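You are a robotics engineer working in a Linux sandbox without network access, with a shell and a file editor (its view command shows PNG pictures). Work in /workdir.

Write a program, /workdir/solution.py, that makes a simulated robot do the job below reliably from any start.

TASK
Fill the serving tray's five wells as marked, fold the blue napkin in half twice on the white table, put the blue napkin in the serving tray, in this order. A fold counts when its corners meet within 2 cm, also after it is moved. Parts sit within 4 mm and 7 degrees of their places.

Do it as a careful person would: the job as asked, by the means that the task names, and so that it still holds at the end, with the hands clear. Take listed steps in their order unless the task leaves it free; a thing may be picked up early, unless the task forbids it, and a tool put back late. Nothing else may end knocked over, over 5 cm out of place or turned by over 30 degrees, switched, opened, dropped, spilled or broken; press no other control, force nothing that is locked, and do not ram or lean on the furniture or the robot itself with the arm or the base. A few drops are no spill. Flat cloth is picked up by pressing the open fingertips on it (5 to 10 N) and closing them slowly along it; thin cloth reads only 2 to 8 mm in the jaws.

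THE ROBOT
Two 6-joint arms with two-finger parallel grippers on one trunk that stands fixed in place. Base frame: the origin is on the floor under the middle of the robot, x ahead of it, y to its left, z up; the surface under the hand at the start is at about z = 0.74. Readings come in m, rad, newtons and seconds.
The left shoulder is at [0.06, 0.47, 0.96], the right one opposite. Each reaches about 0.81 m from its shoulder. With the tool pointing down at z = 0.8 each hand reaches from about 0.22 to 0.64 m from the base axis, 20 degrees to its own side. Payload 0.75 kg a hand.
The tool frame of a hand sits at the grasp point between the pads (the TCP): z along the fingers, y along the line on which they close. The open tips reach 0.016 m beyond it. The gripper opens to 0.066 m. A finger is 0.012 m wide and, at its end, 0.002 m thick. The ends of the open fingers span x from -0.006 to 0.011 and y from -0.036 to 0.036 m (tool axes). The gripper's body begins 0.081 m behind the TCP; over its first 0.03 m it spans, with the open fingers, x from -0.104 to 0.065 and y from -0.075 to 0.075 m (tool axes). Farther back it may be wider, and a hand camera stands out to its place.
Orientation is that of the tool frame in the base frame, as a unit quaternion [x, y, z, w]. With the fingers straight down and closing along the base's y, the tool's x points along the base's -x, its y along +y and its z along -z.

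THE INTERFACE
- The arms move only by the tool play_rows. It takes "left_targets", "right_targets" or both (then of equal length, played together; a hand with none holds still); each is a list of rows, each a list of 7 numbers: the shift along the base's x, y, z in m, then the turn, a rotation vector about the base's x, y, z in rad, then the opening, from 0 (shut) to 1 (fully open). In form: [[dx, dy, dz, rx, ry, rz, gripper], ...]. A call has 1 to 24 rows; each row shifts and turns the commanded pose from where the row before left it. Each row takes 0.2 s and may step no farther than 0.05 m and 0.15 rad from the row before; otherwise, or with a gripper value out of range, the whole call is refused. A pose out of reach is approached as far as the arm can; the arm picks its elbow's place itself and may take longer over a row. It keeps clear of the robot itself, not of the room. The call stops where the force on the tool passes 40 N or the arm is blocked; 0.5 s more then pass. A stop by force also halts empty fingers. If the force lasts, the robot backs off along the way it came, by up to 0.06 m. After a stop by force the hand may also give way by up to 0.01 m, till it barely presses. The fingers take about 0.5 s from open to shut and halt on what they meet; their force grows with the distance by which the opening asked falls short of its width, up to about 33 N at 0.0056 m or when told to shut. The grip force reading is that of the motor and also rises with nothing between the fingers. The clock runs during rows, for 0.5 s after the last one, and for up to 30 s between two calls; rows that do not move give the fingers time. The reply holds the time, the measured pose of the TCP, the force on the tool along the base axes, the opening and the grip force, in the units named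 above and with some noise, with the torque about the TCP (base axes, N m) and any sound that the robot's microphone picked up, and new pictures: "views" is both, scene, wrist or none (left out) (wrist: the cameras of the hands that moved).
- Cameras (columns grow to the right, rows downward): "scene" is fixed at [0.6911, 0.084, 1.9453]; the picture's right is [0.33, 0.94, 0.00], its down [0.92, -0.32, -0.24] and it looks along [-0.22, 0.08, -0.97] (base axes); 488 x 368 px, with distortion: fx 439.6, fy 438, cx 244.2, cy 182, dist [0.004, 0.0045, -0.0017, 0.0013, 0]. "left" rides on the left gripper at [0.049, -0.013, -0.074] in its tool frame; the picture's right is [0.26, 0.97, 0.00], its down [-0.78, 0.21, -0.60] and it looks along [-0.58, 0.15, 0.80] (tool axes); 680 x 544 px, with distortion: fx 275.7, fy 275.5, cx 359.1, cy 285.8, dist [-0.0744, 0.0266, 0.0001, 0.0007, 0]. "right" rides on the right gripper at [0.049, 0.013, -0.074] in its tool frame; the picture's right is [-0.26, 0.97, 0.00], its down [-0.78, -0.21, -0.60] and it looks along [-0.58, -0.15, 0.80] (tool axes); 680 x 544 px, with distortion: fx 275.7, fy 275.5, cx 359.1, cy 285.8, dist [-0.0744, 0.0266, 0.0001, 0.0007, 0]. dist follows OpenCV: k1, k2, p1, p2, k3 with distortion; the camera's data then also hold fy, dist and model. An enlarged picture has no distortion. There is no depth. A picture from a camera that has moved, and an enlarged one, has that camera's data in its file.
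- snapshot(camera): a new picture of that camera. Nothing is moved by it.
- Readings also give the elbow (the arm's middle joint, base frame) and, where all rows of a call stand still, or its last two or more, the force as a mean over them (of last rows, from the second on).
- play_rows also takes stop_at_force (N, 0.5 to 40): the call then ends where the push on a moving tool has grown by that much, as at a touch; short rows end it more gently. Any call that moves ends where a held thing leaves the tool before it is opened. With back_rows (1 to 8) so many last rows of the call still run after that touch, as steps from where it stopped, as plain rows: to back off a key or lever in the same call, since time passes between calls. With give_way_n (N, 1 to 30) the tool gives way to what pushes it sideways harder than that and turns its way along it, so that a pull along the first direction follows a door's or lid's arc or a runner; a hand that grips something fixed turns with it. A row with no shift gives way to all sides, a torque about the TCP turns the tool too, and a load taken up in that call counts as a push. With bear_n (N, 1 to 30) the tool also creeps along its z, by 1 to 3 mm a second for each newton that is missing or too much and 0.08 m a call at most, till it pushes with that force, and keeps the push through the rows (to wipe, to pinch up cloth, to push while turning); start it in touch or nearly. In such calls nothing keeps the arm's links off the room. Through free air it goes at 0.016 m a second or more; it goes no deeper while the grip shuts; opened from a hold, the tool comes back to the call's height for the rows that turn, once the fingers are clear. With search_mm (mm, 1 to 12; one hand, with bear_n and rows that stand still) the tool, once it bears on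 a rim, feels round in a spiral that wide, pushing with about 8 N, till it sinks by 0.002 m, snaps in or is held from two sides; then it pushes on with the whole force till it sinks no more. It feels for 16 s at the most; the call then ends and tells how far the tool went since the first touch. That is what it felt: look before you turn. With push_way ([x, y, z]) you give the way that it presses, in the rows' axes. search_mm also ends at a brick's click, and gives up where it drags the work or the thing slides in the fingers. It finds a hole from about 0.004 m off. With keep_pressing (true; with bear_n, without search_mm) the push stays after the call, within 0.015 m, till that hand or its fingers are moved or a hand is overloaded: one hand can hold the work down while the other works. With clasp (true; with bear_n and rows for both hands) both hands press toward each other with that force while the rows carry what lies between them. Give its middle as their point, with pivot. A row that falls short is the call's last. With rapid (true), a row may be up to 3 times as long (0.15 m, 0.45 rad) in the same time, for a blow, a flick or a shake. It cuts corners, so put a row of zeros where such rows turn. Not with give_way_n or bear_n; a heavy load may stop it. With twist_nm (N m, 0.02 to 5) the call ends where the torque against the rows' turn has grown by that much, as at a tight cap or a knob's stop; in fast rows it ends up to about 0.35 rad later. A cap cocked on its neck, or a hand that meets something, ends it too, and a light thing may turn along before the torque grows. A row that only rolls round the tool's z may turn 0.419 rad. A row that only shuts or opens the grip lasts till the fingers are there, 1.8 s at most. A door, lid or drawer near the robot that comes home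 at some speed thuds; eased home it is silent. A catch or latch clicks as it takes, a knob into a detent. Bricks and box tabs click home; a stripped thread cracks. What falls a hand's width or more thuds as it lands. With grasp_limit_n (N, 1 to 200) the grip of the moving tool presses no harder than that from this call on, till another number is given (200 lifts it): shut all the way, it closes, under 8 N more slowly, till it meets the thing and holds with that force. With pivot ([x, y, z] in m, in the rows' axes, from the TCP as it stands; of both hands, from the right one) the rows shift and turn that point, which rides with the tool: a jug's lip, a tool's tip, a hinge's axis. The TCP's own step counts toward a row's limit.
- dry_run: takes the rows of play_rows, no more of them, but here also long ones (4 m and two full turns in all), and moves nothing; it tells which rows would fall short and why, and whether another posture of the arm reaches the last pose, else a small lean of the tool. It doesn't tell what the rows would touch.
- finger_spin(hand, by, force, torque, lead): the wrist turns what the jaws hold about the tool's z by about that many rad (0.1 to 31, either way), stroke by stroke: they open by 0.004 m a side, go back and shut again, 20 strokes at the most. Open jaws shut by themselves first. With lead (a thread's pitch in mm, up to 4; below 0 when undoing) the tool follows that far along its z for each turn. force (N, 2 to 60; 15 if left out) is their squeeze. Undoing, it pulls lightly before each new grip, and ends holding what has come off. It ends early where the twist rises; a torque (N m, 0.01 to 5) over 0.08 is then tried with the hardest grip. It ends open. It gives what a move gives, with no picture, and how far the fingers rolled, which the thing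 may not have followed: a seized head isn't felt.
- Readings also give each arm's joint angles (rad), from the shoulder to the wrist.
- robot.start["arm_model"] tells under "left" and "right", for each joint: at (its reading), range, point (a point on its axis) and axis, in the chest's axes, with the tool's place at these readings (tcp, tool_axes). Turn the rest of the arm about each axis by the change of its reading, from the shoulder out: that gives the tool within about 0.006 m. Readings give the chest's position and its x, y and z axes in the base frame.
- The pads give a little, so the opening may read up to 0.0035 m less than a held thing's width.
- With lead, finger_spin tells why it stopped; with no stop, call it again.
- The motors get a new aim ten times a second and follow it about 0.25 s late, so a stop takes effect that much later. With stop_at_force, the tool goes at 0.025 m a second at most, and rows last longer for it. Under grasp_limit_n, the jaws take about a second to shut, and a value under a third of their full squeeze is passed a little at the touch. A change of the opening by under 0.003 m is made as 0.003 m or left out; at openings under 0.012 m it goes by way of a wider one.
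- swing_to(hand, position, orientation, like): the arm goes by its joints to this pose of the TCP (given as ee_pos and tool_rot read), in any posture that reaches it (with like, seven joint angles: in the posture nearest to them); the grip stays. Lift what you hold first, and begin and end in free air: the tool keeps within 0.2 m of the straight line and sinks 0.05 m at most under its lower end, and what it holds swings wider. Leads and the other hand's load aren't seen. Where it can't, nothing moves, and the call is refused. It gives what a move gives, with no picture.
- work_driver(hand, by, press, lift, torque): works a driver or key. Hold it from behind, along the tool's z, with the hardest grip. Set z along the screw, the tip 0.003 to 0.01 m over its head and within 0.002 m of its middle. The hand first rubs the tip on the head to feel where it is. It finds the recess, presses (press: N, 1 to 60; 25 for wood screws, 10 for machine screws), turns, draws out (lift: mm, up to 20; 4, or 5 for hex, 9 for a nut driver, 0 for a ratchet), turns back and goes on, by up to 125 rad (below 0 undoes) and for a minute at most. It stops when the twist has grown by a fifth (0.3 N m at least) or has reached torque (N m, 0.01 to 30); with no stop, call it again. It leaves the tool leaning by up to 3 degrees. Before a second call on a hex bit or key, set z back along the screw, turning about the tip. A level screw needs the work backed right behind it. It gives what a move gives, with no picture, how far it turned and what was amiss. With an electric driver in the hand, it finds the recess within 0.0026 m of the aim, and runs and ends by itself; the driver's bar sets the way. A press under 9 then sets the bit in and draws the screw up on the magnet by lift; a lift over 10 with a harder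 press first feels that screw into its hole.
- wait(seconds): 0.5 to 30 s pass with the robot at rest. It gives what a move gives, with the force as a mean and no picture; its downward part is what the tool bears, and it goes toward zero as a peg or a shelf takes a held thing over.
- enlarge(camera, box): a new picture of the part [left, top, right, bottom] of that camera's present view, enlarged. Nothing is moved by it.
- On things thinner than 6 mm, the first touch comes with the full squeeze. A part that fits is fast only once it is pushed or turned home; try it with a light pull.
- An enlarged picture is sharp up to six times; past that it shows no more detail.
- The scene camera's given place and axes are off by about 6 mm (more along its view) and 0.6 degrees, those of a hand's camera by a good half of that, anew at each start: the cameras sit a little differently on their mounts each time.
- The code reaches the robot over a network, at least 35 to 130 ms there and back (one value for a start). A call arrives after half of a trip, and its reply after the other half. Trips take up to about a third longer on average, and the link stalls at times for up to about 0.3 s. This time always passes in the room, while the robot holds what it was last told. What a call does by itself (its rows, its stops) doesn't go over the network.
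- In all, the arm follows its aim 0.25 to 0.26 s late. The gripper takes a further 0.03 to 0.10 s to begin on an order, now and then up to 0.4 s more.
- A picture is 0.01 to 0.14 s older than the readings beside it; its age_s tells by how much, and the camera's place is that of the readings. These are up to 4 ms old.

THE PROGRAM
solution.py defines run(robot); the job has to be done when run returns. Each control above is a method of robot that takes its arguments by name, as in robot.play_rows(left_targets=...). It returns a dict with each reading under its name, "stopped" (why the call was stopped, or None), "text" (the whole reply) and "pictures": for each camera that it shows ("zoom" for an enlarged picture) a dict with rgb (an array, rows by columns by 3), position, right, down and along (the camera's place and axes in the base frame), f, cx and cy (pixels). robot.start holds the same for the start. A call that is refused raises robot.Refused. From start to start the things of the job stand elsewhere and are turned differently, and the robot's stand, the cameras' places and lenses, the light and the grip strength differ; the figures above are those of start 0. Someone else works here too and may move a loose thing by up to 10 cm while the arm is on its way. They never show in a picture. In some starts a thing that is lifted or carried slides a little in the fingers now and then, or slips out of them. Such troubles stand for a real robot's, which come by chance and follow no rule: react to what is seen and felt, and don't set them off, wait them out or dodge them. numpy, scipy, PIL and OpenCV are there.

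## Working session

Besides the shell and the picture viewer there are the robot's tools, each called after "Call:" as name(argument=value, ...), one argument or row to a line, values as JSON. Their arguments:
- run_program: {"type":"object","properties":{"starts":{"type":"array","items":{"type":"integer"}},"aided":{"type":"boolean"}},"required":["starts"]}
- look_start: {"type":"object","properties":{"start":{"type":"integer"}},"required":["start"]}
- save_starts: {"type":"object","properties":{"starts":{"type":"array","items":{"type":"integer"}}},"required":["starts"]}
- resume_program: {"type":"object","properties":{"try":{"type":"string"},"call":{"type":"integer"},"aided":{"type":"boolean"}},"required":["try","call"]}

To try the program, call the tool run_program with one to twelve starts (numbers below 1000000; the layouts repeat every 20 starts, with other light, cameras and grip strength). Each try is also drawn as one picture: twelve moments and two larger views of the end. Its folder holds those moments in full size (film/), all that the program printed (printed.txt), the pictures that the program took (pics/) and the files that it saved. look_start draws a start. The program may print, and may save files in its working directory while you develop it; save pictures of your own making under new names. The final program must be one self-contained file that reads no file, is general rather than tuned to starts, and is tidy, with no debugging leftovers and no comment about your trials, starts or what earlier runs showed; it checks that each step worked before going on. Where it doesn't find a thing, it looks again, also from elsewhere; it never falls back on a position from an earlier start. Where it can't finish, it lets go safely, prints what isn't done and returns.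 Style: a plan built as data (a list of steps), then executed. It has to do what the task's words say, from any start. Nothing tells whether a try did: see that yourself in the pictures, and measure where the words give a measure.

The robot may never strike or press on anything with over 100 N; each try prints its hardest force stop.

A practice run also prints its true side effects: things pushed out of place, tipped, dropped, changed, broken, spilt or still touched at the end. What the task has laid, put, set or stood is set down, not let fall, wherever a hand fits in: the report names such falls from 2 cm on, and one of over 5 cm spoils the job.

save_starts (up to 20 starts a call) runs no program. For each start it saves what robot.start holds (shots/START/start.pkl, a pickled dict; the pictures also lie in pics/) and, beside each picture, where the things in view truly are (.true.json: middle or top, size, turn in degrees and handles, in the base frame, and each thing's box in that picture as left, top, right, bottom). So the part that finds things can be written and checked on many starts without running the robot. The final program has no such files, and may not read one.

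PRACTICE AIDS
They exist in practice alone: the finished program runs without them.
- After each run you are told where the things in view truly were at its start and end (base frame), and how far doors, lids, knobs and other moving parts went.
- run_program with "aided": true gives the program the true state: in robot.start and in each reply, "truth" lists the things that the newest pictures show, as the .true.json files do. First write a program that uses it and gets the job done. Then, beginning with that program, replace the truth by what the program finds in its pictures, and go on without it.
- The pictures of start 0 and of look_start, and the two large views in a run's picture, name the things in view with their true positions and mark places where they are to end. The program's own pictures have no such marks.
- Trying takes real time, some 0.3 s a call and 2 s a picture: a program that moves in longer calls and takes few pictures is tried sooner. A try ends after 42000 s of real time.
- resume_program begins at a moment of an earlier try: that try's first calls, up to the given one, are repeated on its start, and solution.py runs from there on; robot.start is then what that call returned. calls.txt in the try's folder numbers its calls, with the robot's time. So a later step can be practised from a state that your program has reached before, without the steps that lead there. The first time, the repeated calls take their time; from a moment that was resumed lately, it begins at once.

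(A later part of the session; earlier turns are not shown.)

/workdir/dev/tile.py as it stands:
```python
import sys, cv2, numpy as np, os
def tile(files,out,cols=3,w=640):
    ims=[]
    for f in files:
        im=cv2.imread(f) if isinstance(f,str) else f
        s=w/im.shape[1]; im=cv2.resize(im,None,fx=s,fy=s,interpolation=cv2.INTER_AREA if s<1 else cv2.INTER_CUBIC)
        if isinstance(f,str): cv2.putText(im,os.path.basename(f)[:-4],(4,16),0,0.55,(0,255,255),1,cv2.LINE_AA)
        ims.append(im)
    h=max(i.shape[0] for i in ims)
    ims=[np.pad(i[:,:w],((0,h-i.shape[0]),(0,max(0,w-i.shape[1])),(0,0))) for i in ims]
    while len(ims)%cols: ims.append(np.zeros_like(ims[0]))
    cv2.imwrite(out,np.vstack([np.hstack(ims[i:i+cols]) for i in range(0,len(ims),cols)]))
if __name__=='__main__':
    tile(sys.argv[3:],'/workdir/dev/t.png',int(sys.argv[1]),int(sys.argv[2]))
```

```bash
cd /workdir && cat dev/e7.py && cat dev/pic.py dev/sum.py dev/offl.py && cat dev/layouts.txt | head -60 && ls runs
```

```text
def edge_grip(arm, inner, inward, opening, layers, facing, sweep=0.0, lean=0.0):
    """one finger on the cloth at inner, the other on the table, closing along inward"""
    middle = inner - inward * opening / 2
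    yaw = heading(inward) + np.pi / 2; yaw += np.pi * (np.cos(yaw - facing) < 0)
    t = tip_at(middle + UP * 0.0005 * layers, pointing_down(yaw, lean)); t = arm.leaning(t, t[:3, 1], 0.015)
    g = Grip(t, opening, inward, sweep, np.minimum(np.array([1.5, 3.0]) * layers, 10), hover=0.012 + 0.002 * layers)
    g.exit, g.yaw, g.spread = inner, yaw, -inward
    return g
def tip_grip(arm, corner, outward, depth, layers, facing):
    """both fingers on the table, either side of the corner"""
    inner = corner - depth * outward; yaw = heading(outward); yaw += np.pi * (np.cos(yaw - facing) < 0)
    t = tip_at(inner, pointing_down(yaw)); t = arm.leaning(t, t[:3, 1], 0.015)
    g = Grip(t, 0.0655, hover=0.012 + 0.002 * layers); g.exit, g.yaw, g.spread = inner, yaw, np.zeros(3)
    return g
def posed(tip, yaw, lean=(0, 0)):
    return tip_at(tip, turn(np.cross(np.r_[lean[0], lean[1], 0], UP)) @ pointing_down(yaw))
def arrange(wishes, guess=None, weights=None, least=0.052):
    """wishes: {arm: (tip, yaw, lean)}"""
    arms = list(wishes); want = np.concatenate([wishes[a][2] for a in arms]); w = np.repeat([(weights or {}).get(a, 1.0) for a in arms], 2)
    def tools(x): return {a: posed(wishes[a][0], wishes[a][1], x[2 * i:2 * i + 2]) for i, a in enumerate(arms)}
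    def misfit(x):
        t = tools(x); out = list(w * (x - want))
        for a in arms:
            p = apply(t[a], HAND_POINTS)
            out += [100 * max(0, a.span(t[a]) - LONGEST_SPAN + 0.014), 100 * np.maximum(np.minimum(0.2 - p[:, 0], 0.855 - p[:, 2]), 0).max(), 100 * max(0, 0.758 - p[:, 2].min())]
        if len(arms) == 2: out.append(100 * max(0, least - clearance(*t.values())))
        return out
    guesses = [np.concatenate([0.5 * level(a.bearing(wishes[a][0]))[:2] for a in arms])] + ([] if guess is None else [guess])
    x = min((least_squares(misfit, x0, max_nfev=25, ftol=1e-3, xtol=1e-3) for x0 in guesses), key=lambda r: r.cost).x
    return tools(x), x
def flip_plan(L, R, grips, frame, shift, v):
    """waypoints of both hands; shift is how far the free end is drawn along"""
    local = {a: apply(inverse(frame), g.exit) for a, g in grips.items()}
    def wishes(y, h, share, off=np.zeros(3), drawn=1):
        """y: 1 at the pinch, -1 at the far end, about the fold line"""
        yaws = {R: grips[R].yaw + np.radians(np.clip(v["psi"], -45, 90)) * share, L: np.radians(v["lyaw"] + v["lpsi"] * share)}
        return {a: (apply(frame, [p[0], y * p[1] + shift * drawn, h - 0.008 * (a is L)]) + off, yaws[a], np.zeros(2)) for a, p in local.items()}
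    return wishes
def open_and_leave(body, arm, width, way, rise=0.0):
    body.play({arm: [arm.aim @ pose([0.001 * (i % 2), 0, 0]) for i in (1, 2, 3)]}, {arm: [min(width, 0.014), (width + 0.014) / 2 if width > 0.014 else width, width]}, views="wrist"); nap("opened")
    t = pose(arm.tool[:3, 3] + way + UP * rise, arm.tool)
    if np.linalg.norm(way) > 0: body.move({arm: arm.leaning(t, spare=0.01)}, step=0.012, views="wrist"); nap("swept")
    body.move({arm: [arm.leaning(raised(t, 0.03), spare=0.01), arm.leaning(raised(t, 0.09), spare=0.01)]}, step=0.02)
BASE = dict(kind=1, inset=0.046, psi=-90, lean=30, toward=45, h=0.016, width=0.025, sweep=0.055, lkind=1, lyaw=-45, lpsi=90, lsweep=0.04, last=3)
VARIANTS = {0: dict(lean=0, h=0.012), 1: dict(lkind=5, lyaw=45, lpsi=0, last=1), 2: dict(lean=0, h=0.028, width=0.06, sweep=0, lpsi=0), 3: dict(inset=0.038, lkind=5, lpsi=45),
            4: dict(psi=-45, lean=35, toward=90, h=0.018, lpsi=45, last=1), 5: dict(psi=90, lean=0, h=0.018, width=0.045, sweep=0.03, lkind=5, lpsi=0, lsweep=0),
            18: dict(kind=3, psi=90, lean=20, h=0.02, width=0.05, sweep=0, lkind=3, lyaw=45, lpsi=-90, lsweep=0), 7: dict(kind=3, psi=-90, h=0.02, width=0.03, lkind=3, lyaw=45, lpsi=0, last=1),
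            8: dict(kind=3, psi=0, lean=25, h=0.02, width=0.05, sweep=0.04, lkind=5, lyaw=45, lpsi=-45), 9: dict(lean=45, toward=60, h=0.028, lkind=5, lpsi=90),
            10: dict(inset=0.038, psi=0, lean=25, h=0.02, lsweep=0, last=1), 11: dict(width=0.011, lkind=3, lyaw=45, lpsi=0)}
def grips2(L, R, outline, frame, v):
    along, across = frame[:3, 1], frame[:3, 0]
    near, far = corner_of(outline, frame, np.array([-1, 1])), corner_of(outline, frame, np.array([1, 1]))
    out = unit(along - across); lout = unit(along + across)
    r = edge_grip(R, near - v["inset"] * out, -out, v["inset"] + 0.008, 2, np.radians(45)) if v["kind"] == 1 else tip_grip(R, near, out, 0.03, 2, np.radians(-45 if v["psi"] >= 0 else 135))
    if v["lkind"] == 1: l = edge_grip(L, far - 0.038 * lout, -lout, 0.048, 2, np.radians(-45))
    if v["lkind"] == 5: l = edge_grip(L, far - 0.027 * across - 0.024 * along, -across, 0.040, 2, np.radians(v['lyaw'] * 2), sweep=0.6)
    if v["lkind"] == 3: l = tip_grip(L, far, lout, 0.030, 3, np.radians(45))
    return {L: l, R: r}
def flip_ways(L, R, grips, frame, v, goal_y=-0.085):
    shift = goal_y - (frame[1, 3] - 0.183); wishes = flip_plan(L, R, grips, frame, shift, v); half = apply(inverse(frame), grips[R].exit)[1]
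    reach = (0.255 - 0.183) / half
    up = [wishes(1, 0.045, 0, drawn=0), wishes((1 + reach) / 2, 0.095, 0, drawn=0.5), wishes(reach, 0.14, 0)]
    over = [wishes(reach / 2, 0.142, 0.15), wishes(0, 0.13, 0.3), wishes(-0.2, 0.112, 0.55), wishes(-0.4, 0.09, 0.8), wishes(-0.6, 0.068, 1)]
    return wishes, up, over
def trial(robot):
    s = start_number(); body = Body(Spy(robot)); L, R = body.left, body.right; v = {**BASE, **VARIANTS[s]}
    say("VARIANT", VARIANTS[s])
    fold1(body, (0.455, -0.1 - 0.02 * (v["kind"] == 3)), away=True, extra=0.025)
    park(body, (L, R), 0.8); c = look(body, "fold1", TABLE_Z + 0.0035, table_points((0.24, -0.32), (0.54, 0.16))); frame = c.box()[0]
    grips = grips2(L, R, c.outline, frame, v); before = seen_corners()
    note("exit", 1e3 * grips[R].exit, "truth", (1e3 * before[[0, 3], :2]).ravel())
    pinch(body, c, {R: grips[R]}, 6, lift=0.02); nap("lifted")
    say("PINCH2 right", v["kind"], round(1e3 * R.width, 1))
    if R.width < 0.0012: return
    g = grips[L]; wish = {L: (apply(g.at(0), TIP), g.yaw, np.zeros(2)), R: (grips[R].exit + UP * 0.02, grips[R].yaw, np.zeros(2))}
    aside = arrange(wish, weights={L: 30}, least=0.056)[0]; note("aside", 1e3 * clearance(g.at(0), aside[R]), 1e3 * clearance(raised(g.at(0), 0.08), aside[R]))
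    wish[L] = (wish[L][0] + UP * 0.08, *wish[L][1:]); other = arrange(wish, weights={L: 30}, least=0.056)[0]
    body.move({R: max((aside[R], other[R]), key=lambda t: min(clearance(raised(g.at(0), h), t) for h in (0, 0.04, 0.08)))})
    for attempt in range(2):
        if pinch(body, c, {L: g}, 6, via={L: [pose([0.46, 0.25, 0.94], g.tool)]} if attempt == 0 else None, lift=0.025): break
    say("PINCH2 left", v["lkind"], round(1e3 * L.width, 1)); nap("lifted")
    wishes, up, over = flip_ways(L, R, grips, frame, v); guess = [None]
    def tools(w):
        t, guess[0] = arrange(w, guess[0], {R: 2.0}); return t
    def go(ws, step, **k):
        ts = [tools(w) for w in ws]; body.move({a: [t[a] for t in ts] for a in grips}, step=step, **k)
    go(up, 0.022, rest=1, views="both"); nap("drawn"); say("CAUGHT2", caught(R, [0, 3]))
    go(over, 0.022, rest=1, views="both"); nap("over")
    for a in grips: keep("over_" + a.name, body.hand_view(a))
    keep("over_scene", body.scene_view(table_points((0.24, -0.16), (0.54, 0.16))))
    free = seen_corners()[[1, 2]].mean(0); mirror = frame[:3, :3] @ np.diag([1, -1, 0]) @ frame[:3, :3].T
    goal = free + mirror @ (grips[R].exit - before[[0, 3]].mean(0)); off = (goal - wishes(-1, 0, 1)[R][0]) * [1, 1, 0]; note("off", 1e3 * off)
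    go([wishes(-0.75, 0.048, 1, off), wishes(-0.88, 0.033, 1, off)], 0.018, rest=1, views="wrist"); nap("low")
    for a in grips: keep("low_" + a.name, body.hand_view(a))
    L.aim = L.reading
    open_and_leave(body, L, 0.03, v["lsweep"] * unit(frame[:3, 0] - 1.5 * frame[:3, 1]))
    body.move({L: pose([0.42, 0.2, 0.94], pointing_down(-0.5))}, views="both"); nap("helper gone")
    tip, yaw = wishes(-1, v["h"], 1, off)[R][0], grips[R].yaw + np.radians(v["psi"]); lean = np.radians(v["lean"]) * level(np.radians(v["toward"]))[:2]
    approach(body, {R: posed(tip + [0.003, 0.010, 0.010], yaw, lean)}, {R: posed(tip, yaw, lean)}); nap("laid"); R.aim = R.reading; keep("laid_right", body.hand_view(R))
    open_and_leave(body, R, v["width"], -v["sweep"] * level(np.radians(v["toward"])))
    last = v["last"]
    for attempt in range(3):
        park(body, (L, R) if attempt == 0 else (L,), 0.0); c = look(body, "fold2", TABLE_Z + 0.005, table_points((0.24, -0.16), (0.54, 0.16)))
        if worst("fold2") > 40: return
        frame = c.box()[0]; corner = corner_of(c.outline, frame, np.array([-1, -1])); out = -unit(frame[:3, 0] + frame[:3, 1])
        note("corner", 1e3 * corner, "truth", (1e3 * seen_corners()[:, :2]).ravel())
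        g = tip_grip(L, corner, out, 0.029, 4, np.radians(45)) if last == 3 else edge_grip(L, corner - 0.057 * out, -out, 0.065, 4, np.radians(-45), sweep=0.5)
        pinch(body, c, {L: g}, 9, lift=0.06); nap("lifted")
        good = caught(L, [0, 1, 2, 3]); say("PINCH4", last, good)
        if good: break
        body.move({L: posed(g.exit + UP * 0.01, g.yaw)}, step=0.02); open_and_leave(body, L, 0.045, g.spread * 0.025); last = 4 - last
    else: return
    def back(d, h, lean=0.0): return L.leaning(posed(g.exit - out * d + UP * h, g.yaw, -lean * out[:2]), spare=0.012)
    body.move({L: [back(0.07, 0.14), back(0.17, 0.24), back(0.23, 0.26)]}, step=0.03, rest=2, views="both"); nap("hanging")
    body.move({L: [back(0.225, 0.225), back(0.11, 0.12), back(0.02, 0.025), back(0, 0.006)]}, step=0.02, rest=1, views="both"); nap("laid"); L.aim = L.reading
    open_and_leave(body, L, 0.045, g.spread * 0.03)
    park(body, (L,)); look(body, "moved", TABLE_Z + 0.006, table_points((0.24, -0.16), (0.54, 0.16))); worst("moved")
"""usage: pic.py COLS WIDTH run:starts:kind:indices ...   e.g. 007:3,4:zoom:-1"""
import sys, glob, os, cv2; sys.path.insert(0,'/workdir/dev')
from tile import tile
if os.path.exists('/workdir/dev/t.png'): os.remove('/workdir/dev/t.png')
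ims=[]
for a in sys.argv[3:]:
    run,starts,kinds,idx=a.split(':')
    for s in starts.split(','):
      for kind in kinds.split(','):
        d=glob.glob(f'/workdir/runs/{run}_start{s}*')
        d=[x for x in d if x.endswith(f'start{s}')] or d
        fs=sorted(glob.glob(d[0]+f'/pics/*_{kind}.png'))
        for i in (range(len(fs)) if idx=='all' else map(int,idx.split(','))):
            if not -len(fs)<=i<len(fs): continue
            im=cv2.imread(fs[i]); im=cv2.LUT(im,((__import__('numpy').arange(256)/255)**0.8*255).astype('uint8')); cv2.putText(im,f's{s} {os.path.basename(fs[i])[:-4]}',(4,24),0,0.8*im.shape[1]/680,(0,255,255),2,cv2.LINE_AA); ims.append(im)
tile(ims,'/workdir/dev/t.png',int(sys.argv[1]),int(sys.argv[2]))
import sys,re,glob
run=sys.argv[1]; pat=sys.argv[2] if len(sys.argv)>2 else '.'; 
for d in sorted(glob.glob(f'/workdir/runs/{run}_start*'),key=lambda x:int(x.split('start')[-1])):
    s=d.split('start')[-1]
    if len(sys.argv)>3 and s not in sys.argv[3].split(','): continue
    print('==',s)
    for l in open(d+'/log.txt'):
        if re.search(pat,l):
            m=re.match(r'\s*NAPKIN (.*?) (\[\[.*\]\]) (\S+) (\S+) d03.*d13 (.*)',l)
            if m:
                c=eval(m.group(2)); print('  ',m.group(1).ljust(8),' '.join('%d,%d,%d'%(p[0],p[1],p[2]-740) for p in c),'| d',*m.group(5).split()[:2])
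            else: print('  ',l.strip()[:230])
"""offline harness: loads src + extras, builds arms from a saved start"""
import sys, glob, types, pickle
sys.path.insert(0,'/workdir/dev')
def load(*extra):
    m=types.ModuleType('S'); 
    for f in sorted(glob.glob('/workdir/src/[a-z]_*.py'))+list(extra): exec(compile(open(f).read(),f,'exec'),m.__dict__)
    return m
def start(s): return pickle.load(open(f'/workdir/shots/{s}/start.pkl','rb'))
== 0 [0.342, 0.2883, 0.9901] [0.3507, 0.0002, 0.9515] [0.6911 0.084  1.9453] [-0.0001, -0.0001, 0.9601]
   serving tray [0.568, 0.34, 0.756] [0.3, 0.33, 0.032] 86.0
   juice glass [0.585, 0.424, 0.786] [0.056, 0.055, 0.08] 86.0
   green dip pot [0.676, 0.372, 0.769] [0.05, 0.049, 0.046] 86.0
   yellow butter pot [0.668, 0.272, 0.767] [0.043, 0.042, 0.042] 86.0
   white salt shaker [0.571, 0.245, 0.773] [0.027, 0.027, 0.055] 86.0
   black pepper shaker [0.578, 0.329, 0.773] [0.027, 0.027, 0.055] 86.0
   blue napkin [[0.261, 0.169], [0.259, -0.194], [0.62, -0.203], [0.622, 0.161]]
   white table [0.52, 0.13, 0.74] [0.9, 0.61] -90.0
   serving tray [0.61, 0.337, 0.746] [0.282, 0.23] 86.0
== 1 [0.3359, 0.3741, 1.0646] [0.3499, 0.0191, 0.9498] [ 0.3015 -0.1402  1.9244] [0.0001, 0.0001, 0.9601]
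   serving tray [0.503, 0.396, 0.756] [0.3, 0.33, 0.032] -98.0
   juice glass [0.481, 0.313, 0.786] [0.056, 0.055, 0.08] -98.0
   green dip pot [0.393, 0.371, 0.769] [0.05, 0.049, 0.046] -98.0
   yellow butter pot [0.407, 0.47, 0.767] [0.043, 0.042, 0.042] -98.0
   white salt shaker [0.506, 0.492, 0.773] [0.027, 0.027, 0.055] -98.0
   black pepper shaker [0.494, 0.407, 0.773] [0.027, 0.027, 0.055] -98.0
   blue napkin [[0.329, 0.131], [0.28, -0.227], [0.633, -0.286], [0.685, 0.074]]
   white table [0.52, 0.13, 0.74] [0.9, 0.61] -90.0
   serving tray [0.462, 0.402, 0.746] [0.282, 0.23] -98.0
== 2 [0.3782, 0.4308, 1.0434] [0.286, 0.0175, 0.9517] [0.5134 0.2635 1.963 ] [0.0001, 0.0001, 0.9598]
   serving tray [0.565, 0.343, 0.756] [0.3, 0.33, 0.032] -88.0
   juice glass [0.557, 0.258, 0.786] [0.056, 0.055, 0.08] -88.0
   green dip pot [0.461, 0.3, 0.769] [0.05, 0.049, 0.046] -88.0
   yellow butter pot [0.458, 0.4, 0.767] [0.043, 0.042, 0.042] -88.0
   white salt shaker [0.552, 0.438, 0.773] [0.027, 0.027, 0.055] -88.0
   black pepper shaker [0.554, 0.353, 0.773] [0.027, 0.027, 0.055] -88.0
   blue napkin [[0.27, 0.125], [0.247, -0.237], [0.606, -0.266], [0.628, 0.096]]
   white table [0.52, 0.13, 0.74] [0.9, 0.61] -90.0
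   serving tray [0.523, 0.342, 0.746] [0.282, 0.23] -88.0
== 3 [0.3305, 0.3938, 1.0613] [0.3504, 0.0209, 0.9506] [0.6681 0.3598 1.9353] [-0.0002, 0.0001, 0.96]
   serving tray [0.558, 0.372, 0.756] [0.3, 0.33, 0.032] -77.0
   juice glass [0.567, 0.287, 0.786] [0.056, 0.055, 0.08] -77.0
   green dip pot [0.464, 0.31, 0.769] [0.05, 0.049, 0.046] -77.0
   yellow butter pot [0.442, 0.408, 0.767] [0.043, 0.042, 0.042] -77.0
   white salt shaker [0.527, 0.463, 0.773] [0.027, 0.027, 0.055] -77.0
   black pepper shaker [0.546, 0.38, 0.773] [0.027, 0.027, 0.055] -77.0
   blue napkin [[0.311, 0.169], [0.309, -0.194], [0.67, -0.203], [0.672, 0.161]]
   white table [0.57, 0.13, 0.74] [0.9, 0.61] -90.0
   serving tray [0.517, 0.363, 0.746] [0.282, 0.23] -77.0
== 4 [0.3701, 0.4297, 1.0421] [0.2856, 0.0211, 0.9506] [0.6278 0.298  1.9524] [0.0, -0.0, 0.96]
   serving tray [0.465, 0.354, 0.756] [0.3, 0.33, 0.032] -94.0
   juice glass [0.45, 0.27, 0.786] [0.056, 0.055, 0.08] -94.0
   green dip pot [0.358, 0.321, 0.769] [0.05, 0.049, 0.046] -94.0
   yellow butter pot [0.364, 0.421, 0.767] [0.043, 0.042, 0.042] -94.0
   white salt shaker [0.461, 0.45, 0.773] [0.027, 0.027, 0.055] -94.0
   black pepper shaker [0.456, 0.365, 0.773] [0.027, 0.027, 0.055] -94.0
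   blue napkin [[0.269, 0.152], [0.318, -0.206], [0.675, -0.165], [0.626, 0.194]]
   white table [0.57, 0.13, 0.74] [0.9, 0.61] -90.0
   serving tray [0.424, 0.357, 0.746] [0.282, 0.23] -94.0
== 5 [0.3494, 0.4601, 1.0271] [0.2874, -0.0085, 1.0427] [ 0.6568 -0.2424  1.8938] [-0.0002, -0.0001, 0.96]
   serving tray [0.476, 0.392, 0.756] [0.3, 0.33, 0.032] 81.0
   juice glass [0.499, 0.475, 0.786] [0.056, 0.055, 0.08] 81.0
   green dip pot [0.586, 0.416, 0.769] [0.05, 0.049, 0.046] 81.0
   yellow butter pot [0.57, 0.317, 0.767] [0.043, 0.042, 0.042] 81.0
   white salt shaker [0.471, 0.297, 0.773] [0.027, 0.027, 0.055] 81.0
   black pepper shaker [0.484, 0.381, 0.773] [0.027, 0.027, 0.055] 81.0
   blue napkin [[0.296, 0.136], [0.293, -0.227], [0.653, -0.236], [0.656, 0.127]]
   white table [0.57, 0.13, 0.74] [0.9, 0.61] -90.0
   serving tray [0.517, 0.386, 0.746] [0.282, 0.23] 81.0
002_start9
003_start9
004_start9
005_start0
005_start5
005_start9
006_start0
006_start5
006_start9
007_start0
007_start1
007_start10
007_start11
007_start2
007_start3
007_start4
007_start5
007_start6
007_start7
007_start8
007_start9
008_start0
008_start1
008_start10
008_start11
008_start2
008_start3
008_start4
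008_start5
008_start6
008_start7
008_start8
008_start9
009_start0
010_start19
011_start19
012_start0
012_start1
012_start10
012_start11
012_start2
012_start3
012_start4
012_start5
012_start6
012_start7
012_start8
012_start9
013_start0
013_start1
013_start10
013_start11
013_start13
013_start2
013_start3
013_start4
013_start5
013_start7
013_start8
013_start9
014_start0
014_start1
014_start10
014_start11
014_start2
014_start3
014_start4
014_start5
014_start6
014_start7
014_start8
014_start9
015_start0
015_start1
015_start10
015_start11
015_start18
015_start2
015_start3
015_start4
015_start5
015_start7
015_start8
015_start9
016_start0
017_start1
018_start0
018_start1
018_start10
018_start11
018_start18
018_start2
018_start3
018_start4
018_start5
018_start7
018_start8
018_start9
```

```bash
cd /workdir && ls runs/015_start1/pics | head -80 | tr '\n' ' '; python3 dev/sum.py 015 'VARIANT|NAPKIN|WORST|PINCH' 1,2,3 
```

```text
000_left.json 000_left.png 000_right.json 000_right.png 000_scene.json 000_scene.png 003_zoom.json 003_zoom.png 004_left.json 004_left.png 004_right.json 004_right.png 010_left.json 010_left.png 010_right.json 010_right.png 011_left.json 011_left.png 011_right.json 011_right.png 013_left.json 013_left.png 013_right.json 013_right.png 014_left.json 014_left.png 014_right.json 014_right.png 014_scene.json 014_scene.png 016_left.json 016_left.png 016_right.json 016_right.png 016_scene.json 016_scene.png 018_left.json 018_left.png 018_right.json 018_right.png 021_zoom.json 021_zoom.png 022_left.json 022_left.png 022_right.json 022_right.png 027_left.json 027_left.png 027_right.json 027_right.png 029_left.json 029_left.png 029_right.json 029_right.png 030_left.json 030_left.png 030_right.json 030_right.png 032_left.json 032_left.png 032_right.json 032_right.png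 032_scene.json 032_scene.png 033_left.json 033_left.png 033_right.json 033_right.png 034_left.json 034_left.png 034_right.json 034_right.png 034_scene.json 034_scene.png 035_zoom.json 035_zoom.png 037_left.json 037_left.png 037_right.json 037_right.png == 1
   VARIANT 2 9 2 0.0 2
   start    329,131,1 280,-227,1 633,-286,1 685,74,1 | d 361 358
   closed   349,128,1 302,-232,1 617,-284,1 670,76,1 | d 325 319
   hanging  540,143,20 603,-211,18 627,-218,21 565,137,22 | d 26 25
   laid     480,135,1 552,-220,1 556,-231,1 486,125,2 | d 12 12
   fold1    480,135,1 552,-220,1 556,-231,1 486,125,2 | d 12 12
   closed   482,114,1 560,-200,1 571,-199,1 487,116,1 | d 5 11
   lifted   470,123,31 564,-194,1 575,-192,1 476,124,31 | d 6 11
   PINCH2 2 9 0.0 True right 2 1.6
   hanging  317,81,352 316,64,14 315,91,19 317,87,353 | d 6 27
   half laid 536,75,157 322,71,1 331,105,1 536,82,157 | d 7 35
   over     411,83,89 322,70,1 331,104,1 411,90,90 | d 7 35
   laid     360,90,16 321,71,1 330,104,1 360,97,16 | d 7 34
   opened   334,84,8 321,72,1 330,105,1 340,88,2 | d 9 34
   fold2    334,84,7 321,72,1 330,105,1 340,87,2 | d 8 34
   WORST fold2 34 [[3, -3], [-10, -15], [-1, 18], [9, 0]]
   closed   322,77,7 319,69,4 333,99,0 335,72,1 | d 15 33
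   lifted   317,82,8 314,70,1 325,100,1 330,82,35 | d 30 32
   PINCH4 2 9 0.0 False
   opened   317,82,8 314,70,1 325,100,1 329,79,2 | d 14 32
   fold2    317,82,8 314,70,1 325,100,1 329,79,2 | d 14 32
   WORST fold2 32 [[-4, -1], [-7, -13], [4, 17], [8, -4]]
   closed   325,80,5 328,79,0 321,84,10 340,71,18 | d 22 13
   lifted   320,92,45 321,90,38 316,95,50 334,81,58 | d 22 14
   PINCH4 3 9 0.0 True
   hanging  560,56,256 564,54,248 554,59,259 578,57,274 | d 25 16
   laid     322,57,14 338,23,4 318,58,22 345,53,22 | d 25 44
   opened   320,54,6 339,22,6 313,61,3 339,51,20 | d 24 47
   moved    320,54,6 339,23,5 313,62,1 338,53,18 | d 22 47
   WORST moved 47 [[-8, 6], [12, -25], [-14, 14], [10, 5]]
== 2
   VARIANT 3 5 4 0.0 3
   start    270,125,1 247,-237,1 606,-266,1 628,96,1 | d 359 360
   closed   289,123,1 268,-240,1 589,-265,1 609,98,1 | d 321 322
   hanging  539,146,29 593,-208,13 608,-217,18 561,140,36 | d 24 18
   laid     484,134,1 547,-224,1 549,-234,1 488,124,2 | d 11 10
   fold1    484,134,1 547,-224,1 549,-234,1 489,124,2 | d 11 10
   closed   485,126,14 550,-207,1 556,-210,2 489,124,4 | d 11 7
   lifted   476,130,51 554,-195,1 560,-198,2 481,129,40 | d 12 7
   PINCH2 3 5 0.0 False right 4 0.0
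   opened   491,126,15 554,-195,1 560,-199,2 499,117,8 | d 14 7
   fold1    485,130,15 554,-195,1 560,-199,2 494,123,9 | d 13 7
   closed   465,121,6 554,-191,1 558,-198,1 484,111,18 | d 25 8
   lifted   457,128,41 557,-183,1 561,-190,1 476,117,51 | d 24 8
   PINCH2 1 5 0.0 False right 4 0.0
   opened   470,141,14 556,-183,1 561,-190,1 479,122,38 | d 32 9
   fold1    472,144,2 556,-183,1 561,-190,1 491,142,12 | d 22 9
   closed   487,137,19 559,-169,1 564,-177,1 496,136,16 | d 10 9
   lifted   482,148,51 573,-142,1 578,-149,1 491,148,49 | d 9 9
   PINCH2 2 5 0.0 True right 4 1.8
   hanging  321,78,374 318,115,47 328,115,27 323,91,371 | d 13 22
   half laid 536,74,175 334,40,25 371,148,1 538,86,172 | d 13 117
   over     412,81,107 335,38,25 371,148,1 414,93,104 | d 13 118
   laid     383,133,40 334,43,19 370,149,1 385,145,37 | d 13 113
   opened   364,135,20 327,40,15 366,148,1 371,146,18 | d 13 116
   fold2    364,135,20 326,39,14 366,147,1 372,146,18 | d 14 116
   WORST fold2 117 [[7, 18], [-31, -78], [9, 30], [15, 29]]
== 3
   VARIANT 1 9 4 0.0 2
   start    311,169,1 309,-194,1 670,-203,1 672,161,1 | d 361 361
   closed   332,169,1 330,-195,1 652,-204,1 654,160,1 | d 322 322
   hanging  547,141,25 604,-215,22 614,-225,27 560,133,30 | d 16 15
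   laid     490,129,1 549,-230,1 550,-240,1 496,118,2 | d 13 10
   fold1    490,128,1 549,-231,1 550,-241,1 496,117,2 | d 13 10
   closed   487,110,8 549,-215,1 549,-227,1 495,104,1 | d 12 12
   lifted   478,116,37 552,-208,1 552,-220,1 485,111,30 | d 11 12
   PINCH2 1 9 0.0 False right 4 0.0
   opened   488,120,26 552,-210,1 552,-221,1 489,119,27 | d 2 11
   fold1    490,138,1 552,-210,1 552,-221,1 495,128,1 | d 11 11
   closed   492,125,2 557,-187,1 563,-187,2 493,125,2 | d 1 6
   lifted   482,130,36 557,-188,1 563,-187,2 483,130,36 | d 1 6
   PINCH2 2 9 0.0 True right 4 1.6
   hanging  318,71,356 304,54,8 343,94,22 319,72,356 | d 1 58
   half laid 538,69,157 296,55,1 353,98,1 538,70,157 | d 1 71
   over     412,75,89 304,48,1 352,98,1 412,75,90 | d 1 69
   laid     347,75,23 300,55,1 350,101,1 347,76,24 | d 1 68
   opened   326,85,1 300,56,1 351,102,1 330,88,2 | d 5 69
   fold2    326,85,1 300,56,1 351,102,1 330,88,2 | d 5 69
   WORST fold2 69 [[-1, 2], [-27, -27], [24, 19], [3, 5]]
```

View /workdir/start0/pics/000_scene.png

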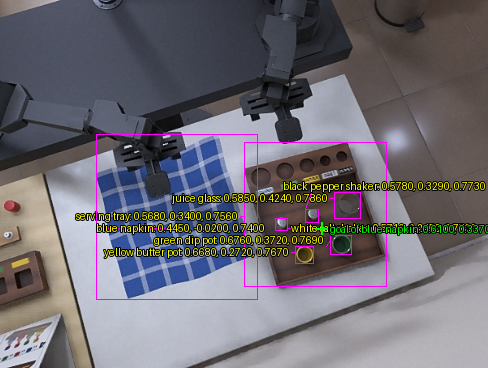

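```bash
cd /workdir && python3 dev/sum.py 015 'VARIANT|NAPKIN|WORST|PINCH' 5,8,11 | cut -c1-110; python3 dev/sum.py 018 'VARIANT|NAPKIN|WORST|PINCH' 7,8,18 | cut -c1-110
```

```text
== 5
   VARIANT 3 9 2 0.6 1
   start    296,136,1 293,-227,1 653,-236,1 656,127,1 | d 360 360
   closed   317,136,1 314,-228,1 636,-237,1 638,127,1 | d 321 322
   hanging  538,116,27 589,-240,19 623,-243,23 557,110,33 | d 21 34
   laid     480,109,1 541,-249,1 547,-255,2 482,102,2 | d 7 9
   fold1    479,110,1 541,-248,1 547,-254,2 481,102,2 | d 8 9
   closed   477,108,0 548,-233,1 557,-231,1 476,106,7 | d 7 9
   lifted   475,108,31 555,-222,1 564,-220,1 468,111,40 | d 12 9
   PINCH2 3 9 0.6 False right 2 0.0
   opened   478,109,1 555,-222,1 564,-220,1 468,112,14 | d 17 9
   fold1    475,114,1 555,-222,1 564,-220,1 470,115,11 | d 11 9
   closed   454,90,6 554,-220,1 563,-218,1 456,90,13 | d 7 9
   lifted   442,91,38 556,-216,1 565,-215,1 444,91,45 | d 7 9
   PINCH2 1 9 0.6 True right 2 1.5
   hanging  303,27,355 335,65,20 341,84,28 306,31,363 | d 9 21
   half laid 524,23,161 370,75,1 377,99,1 525,29,169 | d 10 25
   over     397,31,91 372,75,1 380,98,1 400,35,100 | d 10 24
   laid     407,61,15 374,75,1 381,98,1 411,66,24 | d 11 24
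   opened   375,86,3 366,82,0 373,107,1 380,89,1 | d 6 26
   fold2    373,89,4 365,84,1 372,109,1 378,92,1 | d 7 26
   WORST fold2 26 [[1, -4], [-7, -10], [0, 16], [6, -2]]
   closed   367,91,6 365,85,0 377,105,0 374,95,5 | d 8 23
   lifted   362,95,39 353,99,11 371,110,31 370,99,37 | d 9 29
   PINCH4 1 9 0.6 False
   opened   370,70,10 340,98,1 357,118,5 379,75,28 | d 21 27
   fold2    353,98,11 340,98,1 356,118,1 361,100,9 | d 8 26
   WORST fold2 26 [[0, -6], [-12, -6], [4, 14], [8, -4]]
   closed   355,95,16 345,92,0 364,115,1 361,98,13 | d 7 30
   lifted   353,97,12 344,93,1 363,116,1 360,101,10 | d 8 30
   PINCH4 2 9 0.6 False
   opened   356,100,9 344,93,0 368,118,0 365,103,7 | d 10 35
   fold2    357,100,9 346,94,1 367,118,1 366,103,7 | d 10 32
   WORST fold2 32 [[-2, -4], [-13, -10], [8, 14], [7, -1]]
   closed   361,88,34 359,100,1 357,101,1 366,96,28 | d 11 2
   lifted   352,101,60 338,120,13 352,110,36 357,109,54 | d 11 29
   PINCH4 3 9 0.6 False
   opened   361,92,51 308,105,1 367,116,1 363,100,45 | d 10 60
== 8
   VARIANT 3 5 2 0.0 2
   start    265,126,1 219,-234,1 575,-287,1 621,74,1 | d 360 360
   closed   285,123,1 242,-239,1 559,-284,1 603,77,1 | d 321 320
   hanging  549,126,31 603,-226,13 631,-232,18 568,122,37 | d 20 29
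   laid     493,116,1 553,-243,1 557,-250,1 495,107,2 | d 9 8
   fold1    493,116,1 553,-242,1 558,-250,1 495,108,2 | d 8 9
   closed   498,110,4 557,-230,1 565,-230,2 496,107,9 | d 6 8
   lifted   489,116,35 560,-222,1 569,-220,1 490,111,39 | d 6 9
   PINCH2 3 5 0.0 False right 2 0.0
   opened   496,123,4 560,-222,1 569,-221,1 489,121,6 | d 8 9
   fold1    496,123,4 560,-222,1 569,-221,1 489,121,6 | d 8 9
   closed   479,104,6 560,-217,1 569,-216,1 479,104,8 | d 2 9
   lifted   471,110,39 567,-201,1 576,-200,1 470,110,41 | d 2 9
   PINCH2 1 5 0.0 False right 2 0.8
   opened   475,121,34 567,-203,1 576,-202,1 475,121,38 | d 4 9
   fold1    488,139,1 567,-203,1 576,-202,1 487,140,2 | d 2 9
   closed   495,124,1 567,-196,1 579,-191,1 488,123,8 | d 10 13
   lifted   487,130,36 577,-180,1 600,-163,1 480,129,43 | d 10 29
   PINCH2 2 5 0.0 True right 2 1.6
   hanging  320,64,356 327,60,21 336,97,31 319,57,361 | d 9 39
   half laid 541,62,159 358,80,0 379,107,1 540,56,165 | d 9 34
   over     415,69,89 358,80,0 379,108,1 415,62,95 | d 9 35
   laid     400,95,19 358,80,0 379,108,1 399,88,25 | d 9 35
   opened   367,101,7 358,80,0 379,107,1 366,95,14 | d 9 34
   fold2    357,107,6 358,80,0 379,107,1 364,102,9 | d 9 34
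   WORST fold2 34 [[-8, 8], [-6, -19], [14, 8], [0, 3]]
   closed   349,101,1 355,76,0 374,103,0 349,97,2 | d 4 33
   lifted   337,111,2 352,82,1 365,112,1 344,106,42 | d 41 33
   PINCH4 2 5 0.0 False
   opened   337,111,2 352,82,1 365,112,1 342,110,21 | d 20 33
   fold2    337,111,2 352,82,1 365,112,1 339,113,15 | d 13 33
   WORST fold2 36 [[-11, 6], [4, -22], [17, 8], [-9, 8]]
   closed   339,95,13 367,85,0 362,92,0 340,95,27 | d 14 9
   lifted   336,104,56 343,89,9 349,93,31 337,102,70 | d 14 23
   PINCH4 3 5 0.0 False
   opened   328,85,26 335,88,3 347,101,1 333,93,28 | d 10 18
   fold2    324,102,10 335,89,0 343,115,1 327,103,12 | d 4 27
   WORST fold2 27 [[-8, 0], [3, -13], [11, 13], [-5, 1]]
   closed   325,96,8 326,94,0 349,117,0 330,101,6 | d 7 33
   lifted   316,107,48 316,114,20 334,130,34 321,112,46 | d 7 28
   PINCH4 1 5 0.0 True
   hanging  587,38,259 581,48,252 594,57,235 589,43,255 | d 7 23
   laid     352,42,17 357,29,0 345,69,3 352,49,15 | d 7 42
   opened   335,43,10 357,28,0 347,70,0 339,51,9 | d 9 43
   moved    335,43,11 357,28,0 347,70,0 339,51,9 | d 9 43
   WORST moved 43 [[-10, -5], [12, -20], [2, 22], [-6, 3]]
== 11
   VARIANT 3 9 4 0.0 3
   start    259,158,1 308,-202,1 665,-159,1 616,201,1 | d 360 360
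   closed   280,161,1 329,-199,1 648,-162,1 598,198,1 | d 320 321
   hanging  537,115,21 581,-242,26 619,-247,29 552,107,27 | d 18 38
   laid     481,104,1 543,-254,1 544,-263,1 486,95,2 | d 10 9
   fold1    480,104,1 543,-254,1 544,-264,1 485,94,2 | d 11 10
   closed   483,98,1 544,-241,1 549,-241,2 484,93,13 | d 13 5
   lifted   476,104,31 547,-232,1 553,-231,2 476,99,44 | d 14 6
   PINCH2 3 9 0.0 False right 4 0.0
   opened   499,93,1 547,-232,1 552,-232,2 491,90,23 | d 24 5
   fold1    499,93,1 547,-232,1 552,-232,2 491,90,23 | d 24 5
   closed   502,82,19 546,-225,1 551,-226,2 493,76,24 | d 12 5
   lifted   495,85,53 548,-220,1 553,-221,2 485,81,56 | d 11 5
   PINCH2 1 9 0.0 False right 4 0.0
   opened   511,75,36 547,-221,1 552,-222,2 497,76,38 | d 14 5
   fold1    515,96,28 547,-221,1 552,-222,2 505,90,25 | d 12 5
   closed   496,97,25 539,-214,1 543,-218,2 515,94,18 | d 20 6
   lifted   484,106,52 540,-214,1 543,-218,2 503,104,44 | d 21 5
   PINCH2 2 9 0.0 False right 4 0.0
   opened   514,117,36 539,-215,1 542,-219,2 530,81,14 | d 45 5
== 7
   VARIANT {'kind': 3, 'psi': -90, 'h': 0.02, 'width': 0.03, 'lkind': 3, 'lyaw': 45, 'lpsi': 0, 'last': 1}
   start    306,119,1 288,-244,1 647,-268,1 665,94,1 | d 360 360
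   closed   329,117,1 311,-246,1 631,-269,1 650,94,1 | d 322 321
   hanging  255,70,24 255,-293,25 258,-304,27 269,59,23 | d 18 12
   laid     305,77,1 297,-286,1 304,-296,1 314,66,1 | d 14 12
   fold1    307,75,1 300,-289,1 309,-300,1 313,63,1 | d 13 14
   closed   307,70,3 283,-251,1 293,-266,1 322,61,3 | d 17 18
   lifted   304,66,3 283,-251,1 293,-266,1 319,56,2 | d 18 18
   PINCH2 right 3 2.8
   closed   316,67,11 283,-251,1 293,-266,1 328,55,17 | d 18 18
   PINCH2 left 3 1.6
   lifted   313,68,11 284,-252,1 294,-266,1 325,57,17 | d 17 17
   drawn    319,191,137 285,-62,1 294,-76,1 332,180,139 | d 17 17
   over     335,25,61 286,-54,1 294,-69,1 336,8,66 | d 18 17
   low      315,-2,30 286,-54,1 294,-69,1 317,-18,34 | d 17 17
   opened   309,0,29 286,-54,1 294,-69,1 311,-17,33 | d 18 17
   swept    309,0,29 286,-54,1 294,-69,1 311,-17,33 | d 18 17
   helper gone 309,-1,29 286,-54,1 294,-69,1 311,-17,33 | d 17 17
   laid     325,-24,27 286,-57,1 294,-71,1 315,-38,23 | d 18 16
   opened   313,-22,30 286,-56,1 294,-71,1 305,-39,27 | d 19 17
   swept    259,-78,48 286,-56,1 294,-71,1 261,-78,31 | d 17 17
   fold2    250,-71,33 286,-56,1 294,-71,1 259,-76,23 | d 14 17
   WORST fold2 54 [[-22, -2], [14, 12], [22, -2], [-13, -8]]
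== 8
   VARIANT {'kind': 3, 'psi': 0, 'lean': 25, 'h': 0.02, 'width': 0.05, 'sweep': 0.04, 'lkind': 5, 'lyaw': 45, 
   start    265,126,1 219,-234,1 575,-287,1 621,74,1 | d 360 360
   closed   287,124,1 241,-237,1 559,-284,1 604,77,1 | d 320 321
   hanging  263,68,25 258,-295,23 268,-306,25 276,55,25 | d 18 15
   laid     302,72,1 297,-292,1 304,-303,1 311,59,1 | d 16 13
   fold1    303,72,1 297,-292,1 304,-303,1 311,59,1 | d 15 13
   closed   306,59,23 291,-277,1 300,-291,1 320,54,1 | d 27 17
   lifted   302,53,23 291,-277,1 300,-291,1 316,47,1 | d 27 17
   PINCH2 right 3 3.0
   closed   295,54,22 297,-276,1 306,-290,1 322,51,15 | d 28 17
   PINCH2 left 5 1.6
   lifted   294,55,22 303,-276,1 312,-289,1 321,51,15 | d 28 16
   drawn    301,168,135 327,-85,1 337,-99,1 324,169,118 | d 29 17
   over     295,8,75 327,-81,1 336,-95,1 318,-1,60 | d 29 17
   low      320,-46,47 327,-81,1 336,-95,1 342,-50,29 | d 29 17
   opened   320,-46,47 327,-81,1 335,-95,1 342,-50,29 | d 29 16
   swept    319,-46,47 327,-81,1 335,-95,1 342,-50,29 | d 29 16
   helper gone 320,-46,47 327,-81,1 335,-95,1 342,-51,30 | d 28 16
   laid     322,-67,35 327,-81,1 336,-95,1 345,-69,18 | d 29 17
   opened   309,-67,11 327,-81,2 336,-95,1 329,-67,3 | d 22 17
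   swept    309,-67,10 327,-81,2 336,-95,1 329,-67,3 | d 21 17
   fold2    309,-67,10 327,-81,2 336,-95,1 329,-67,3 | d 21 17
   WORST fold2 40 [[-16, 10], [2, -4], [11, -18], [4, 10]]
   closed   306,-64,4 327,-81,1 336,-95,1 323,-68,2 | d 18 17
   lifted   306,-64,4 327,-81,1 336,-95,1 323,-68,2 | d 18 17
   PINCH4 3 False
== 18
   VARIANT {'kind': 3, 'psi': 90, 'lean': 20, 'h': 0.02, 'width': 0.05, 'sweep': 0, 'lkind': 3, 'lyaw': 45, 'l
   start    293,93,1 320,-269,1 679,-249,1 652,113,1 | d 360 360
   closed   316,94,1 341,-269,1 663,-252,1 635,111,1 | d 319 322
   hanging  246,70,26 248,-293,26 253,-304,28 263,58,24 | d 21 12
   laid     295,82,1 279,-281,1 286,-291,1 300,72,1 | d 11 12
   fold1    295,82,1 279,-281,1 286,-291,1 299,72,1 | d 11 12
   closed   294,67,19 273,-261,1 282,-276,1 312,65,1 | d 26 17
   lifted   291,62,20 273,-261,1 282,-276,1 310,59,2 | d 26 17
   PINCH2 right 3 2.9
   closed   295,65,16 275,-261,1 284,-276,1 320,58,18 | d 26 17
   PINCH2 left 3 2.5
   lifted   292,66,16 279,-260,1 289,-274,1 317,59,18 | d 26 17
   drawn    297,178,125 354,-96,1 366,-109,1 322,175,118 | d 26 18
   over     303,-18,68 354,-97,1 366,-109,1 315,3,58 | d 26 17
   low      375,-84,33 355,-92,1 366,-106,1 389,-62,27 | d 27 18
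   opened   371,-81,33 355,-92,1 366,-106,1 385,-58,27 | d 28 18
   helper gone 370,-81,33 355,-92,1 366,-106,1 384,-58,28 | d 27 18
   laid     373,-95,22 355,-92,1 366,-106,1 385,-71,17 | d 27 18
   opened   373,-100,9 355,-92,1 366,-106,1 390,-78,7 | d 28 18
   fold2    342,-60,4 355,-92,1 366,-106,1 374,-68,4 | d 33 18
   WORST fold2 52 [[-17, 22], [-4, -10], [7, -24], [15, 14]]
```

```bash
cd /workdir && sed -n 1,200p dev/e5.py; python3 dev/sum.py 014 'VARIANT|NAPKIN|WORST|PINCH|WIDTH' 0,1,2,3,4 | grep -v -E 'start|^== x' | cut -c1-110
```

```text
def trial(robot):
    s = start_number(); body = Body(Spy(robot)); L, R = body.left, body.right
    opening, force, rows = [(0.062, 4, (0.018, 0.14)), (0.062, 7, (0.018, 0.14)), (0.062, 5, (0.028, 0.15)), (0.047, 5, (0.018, 0.14))][s % 4]
    mode = s % 3; taut = 0.004 * (s % 12 < 6)
    say("VARIANT", opening, force, rows, mode, taut)
    w = fold1(body, (0.32, -0.063), opening=0.047 if s % 2 else 0.062, taut=taut)
    fold2(body, w, (0.36, 0.0), opening, force, rows, taut=taut)
    park(body, (L, R), 0.8); c = look(body, "fold2", TABLE_Z + 0.007, table_points((0.28, -0.16), (0.6, 0.16)))
    if worst("fold2") > 45: return
    frame, sides = c.box()
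    out = frame[:3, :3] @ unit(np.array([[-1.0, 0, 0], [-1, 1, 0], [0, 1, 0]][mode]))
    middle = pose(frame[:3, 3] + UP * 0.003)[:3, 3]; rel = c.outline - middle
    edge = middle + out * (rel[abs(rel @ np.cross(UP, out)) < 0.008] @ out).max()
    yaw = heading(out) + np.pi / 2 * (1 if mode < 2 else -1)
    t = tip_at(edge - out * 0.019, pointing_down(yaw)); t = L.leaning(t, t[:3, 1], 0.025)
    g = Grip(t, 0.05, -out, 0.5, (7, 7), hover=0.022)
    body.move({R: tip_at(np.array([0.44, -0.24, 0.87]), pointing_down(np.radians(80), np.radians(35)))})
    if not pinch(body, c, {L: g}, 5): return say("FAILED pinch 3")
    t = pose(g.at(1)[:3, 3], g.tool)
    def hook(): body.hand_view(R); body.scene_view(table_points((0.4, -0.1), (0.66, 0.2)))
    carry(body, {L: t}, flat(apply(t, TIP), heading(out)), flat((0.31, 0.06), np.pi), (0.165, 0.225, 0.165)[mode], np.radians(15), extra=0.02, over=(0.05, 0.0, 0.05)[mode], ratio=1.05, release=0.02, hook=hook)
    park(body, (L,)); look(body, "moved", TABLE_Z + 0.007, table_points((0.24, -0.12), (0.62, 0.24))); worst("moved")
== 0
   VARIANT 0.062 4 (0.018, 0.14) 0 0.004
   closed left [ 0.6 -4.2  1.2] [-0.1 -0.6 -0.1] WIDTH 1.9
   closed right [1.6 3.8 1.5] [-0.1 -0.2 -0.1] WIDTH 3.0
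   closed   301,170,1 296,-194,1 589,-206,1 603,157,1 | d 302 293
   hanging  533,139,33 535,-223,31 557,-243,33 533,116,5 | d 36 30
   laid     467,139,1 468,-224,1 474,-246,1 500,116,1 | d 40 23
   fold1    466,90,1 393,-266,1 397,-287,1 494,62,1 | d 40 21
   closed left [ 1.6 -3.5  2.5] [-0.5 -0.2 -0.1] WIDTH 3.4
   closed right [0.8 4.2 1. ] [ 0.3 -0.   0. ] WIDTH 7.2
   closed   448,76,1 405,-241,1 409,-261,1 479,46,1 | d 43 20
   hanging  602,-31,6 582,-39,35 564,-50,16 584,-66,35 | d 49 28
   laid     541,-51,1 511,-51,6 498,-57,6 513,-93,2 | d 50 14
   fold2    540,-46,1 511,-51,7 498,-57,7 512,-87,3 | d 50 14
   WORST fold2 50 [[25, 14], [-4, 9], [-17, 3], [-3, -27]]
== 1
   VARIANT 0.062 7 (0.018, 0.14) 1 0.004
   closed left [ 3.4 -4.6  2.5] [-0.3 -0.6  0.4] WIDTH 1.8
   closed right [2.7 2.4 1.2] [ 0.2 -0.4 -0.3] WIDTH 1.8
   closed   353,128,1 301,-231,1 616,-285,1 669,74,1 | d 321 320
   hanging  539,140,17 541,-222,18 571,-231,21 552,129,18 | d 17 31
   laid     475,139,1 478,-223,1 485,-234,1 481,129,2 | d 12 13
   fold1    475,139,1 478,-223,1 485,-234,1 481,129,2 | d 12 13
   closed left [ 1.2 -2.4  1.9] [-0.2 -0.7  0.2] WIDTH 3.2
   closed right [-0.4  0.5  0.2] [ 0.1 -0.2  0.2] WIDTH 8.8
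   closed   454,125,1 493,-192,1 501,-197,2 464,116,2 | d 13 9
   hanging  589,-62,5 579,-75,42 572,-84,42 615,-76,27 | d 37 11
   laid     541,-63,1 501,-90,1 489,-109,1 529,-82,1 | d 22 22
   fold2    542,-63,1 502,-90,1 491,-110,1 530,-82,1 | d 22 23
   WORST fold2 69 [[26, 23], [-14, -4], [-25, -24], [14, 4]]
== 2
   VARIANT 0.062 5 (0.028, 0.15) 2 0.004
   closed left [-0.3 -3.8  1.8] [-0.1 -0.4  0.1] WIDTH 2.8
   closed right [0.3 2.9 1.5] [-0.4 -0.   0.1] WIDTH 2.1
   closed   317,127,1 280,-235,1 586,-264,1 604,99,1 | d 288 307
   hanging  543,148,50 516,-212,24 519,-233,29 555,125,33 | d 31 22
   laid     449,147,1 464,-215,1 467,-239,1 479,124,1 | d 38 24
   fold1    449,150,1 462,-213,1 465,-236,1 476,127,1 | d 35 23
   closed left [ 2.  -3.6  3.3] [-0.8 -0.9 -0. ] WIDTH 8.8
   closed right [1.4 1.3 1.2] [ 0.2 -0.5 -0.1] WIDTH 8.4
   closed   439,130,1 472,-190,1 479,-208,1 470,105,1 | d 40 19
   hanging  554,92,1 458,40,1 587,-69,21 583,-64,47 | d 165 170
   laid     531,88,1 427,36,0 506,-84,1 482,-94,1 | d 188 144
   fold2    531,88,1 427,36,0 506,-84,1 482,-95,1 | d 189 144
   WORST fold2 189 [[44, 102], [-60, 50], [20, -70], [-4, -81]]
== 3
   VARIANT 0.047 5 (0.018, 0.14) 0 0.004
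   closed left [ 0.9 -1.7  0.2] [-0.3 -0.3  0.3] WIDTH 1.8
   closed right [ 1.8  1.3 -0.1] [ 0.1 -0.1  0.1] WIDTH 1.8
   closed   332,168,1 331,-196,1 653,-203,1 652,160,1 | d 320 322
   hanging  541,138,23 534,-224,24 560,-232,28 555,130,28 | d 17 27
   laid     484,138,1 484,-226,1 486,-234,1 487,130,2 | d 9 8
   fold1    483,137,1 484,-227,1 486,-235,1 487,129,2 | d 9 8
   closed left [ 2.7 -3.   2.4] [-0.7 -0.7 -0.1] WIDTH 4.8
   closed right [ 1.2  2.1 -0.5] [ 0.1 -0.7  0.3] WIDTH 3.7
   closed   458,135,1 485,-213,1 492,-209,1 470,119,1 | d 20 8
   hanging  601,129,1 510,82,1 598,-67,32 599,-65,33 | d 197 176
   laid     595,106,1 448,93,0 520,-73,1 521,-97,1 | d 216 181
   fold2    595,104,1 448,94,0 521,-73,1 520,-95,1 | d 213 182
   WORST fold2 213 [[74, 96], [-73, 86], [0, -80], [-1, -102]]
== 4
   VARIANT 0.062 4 (0.018, 0.14) 1 0.004
   closed left [-0.1 -2.9  1.1] [-0.3 -0.5 -0.1] WIDTH 4.5
   closed right [ 1.1 -0.1  0.8] [-0.6  0.  -0.4] WIDTH 2.5
   closed   303,164,1 333,-198,1 656,-163,1 598,195,1 | d 297 325
   hanging  520,130,32 522,-229,6 517,-246,11 521,113,16 | d 23 18
   laid     459,129,1 476,-234,1 478,-253,1 480,110,1 | d 28 19
   fold1    460,129,1 476,-234,1 478,-253,1 480,110,1 | d 28 19
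```

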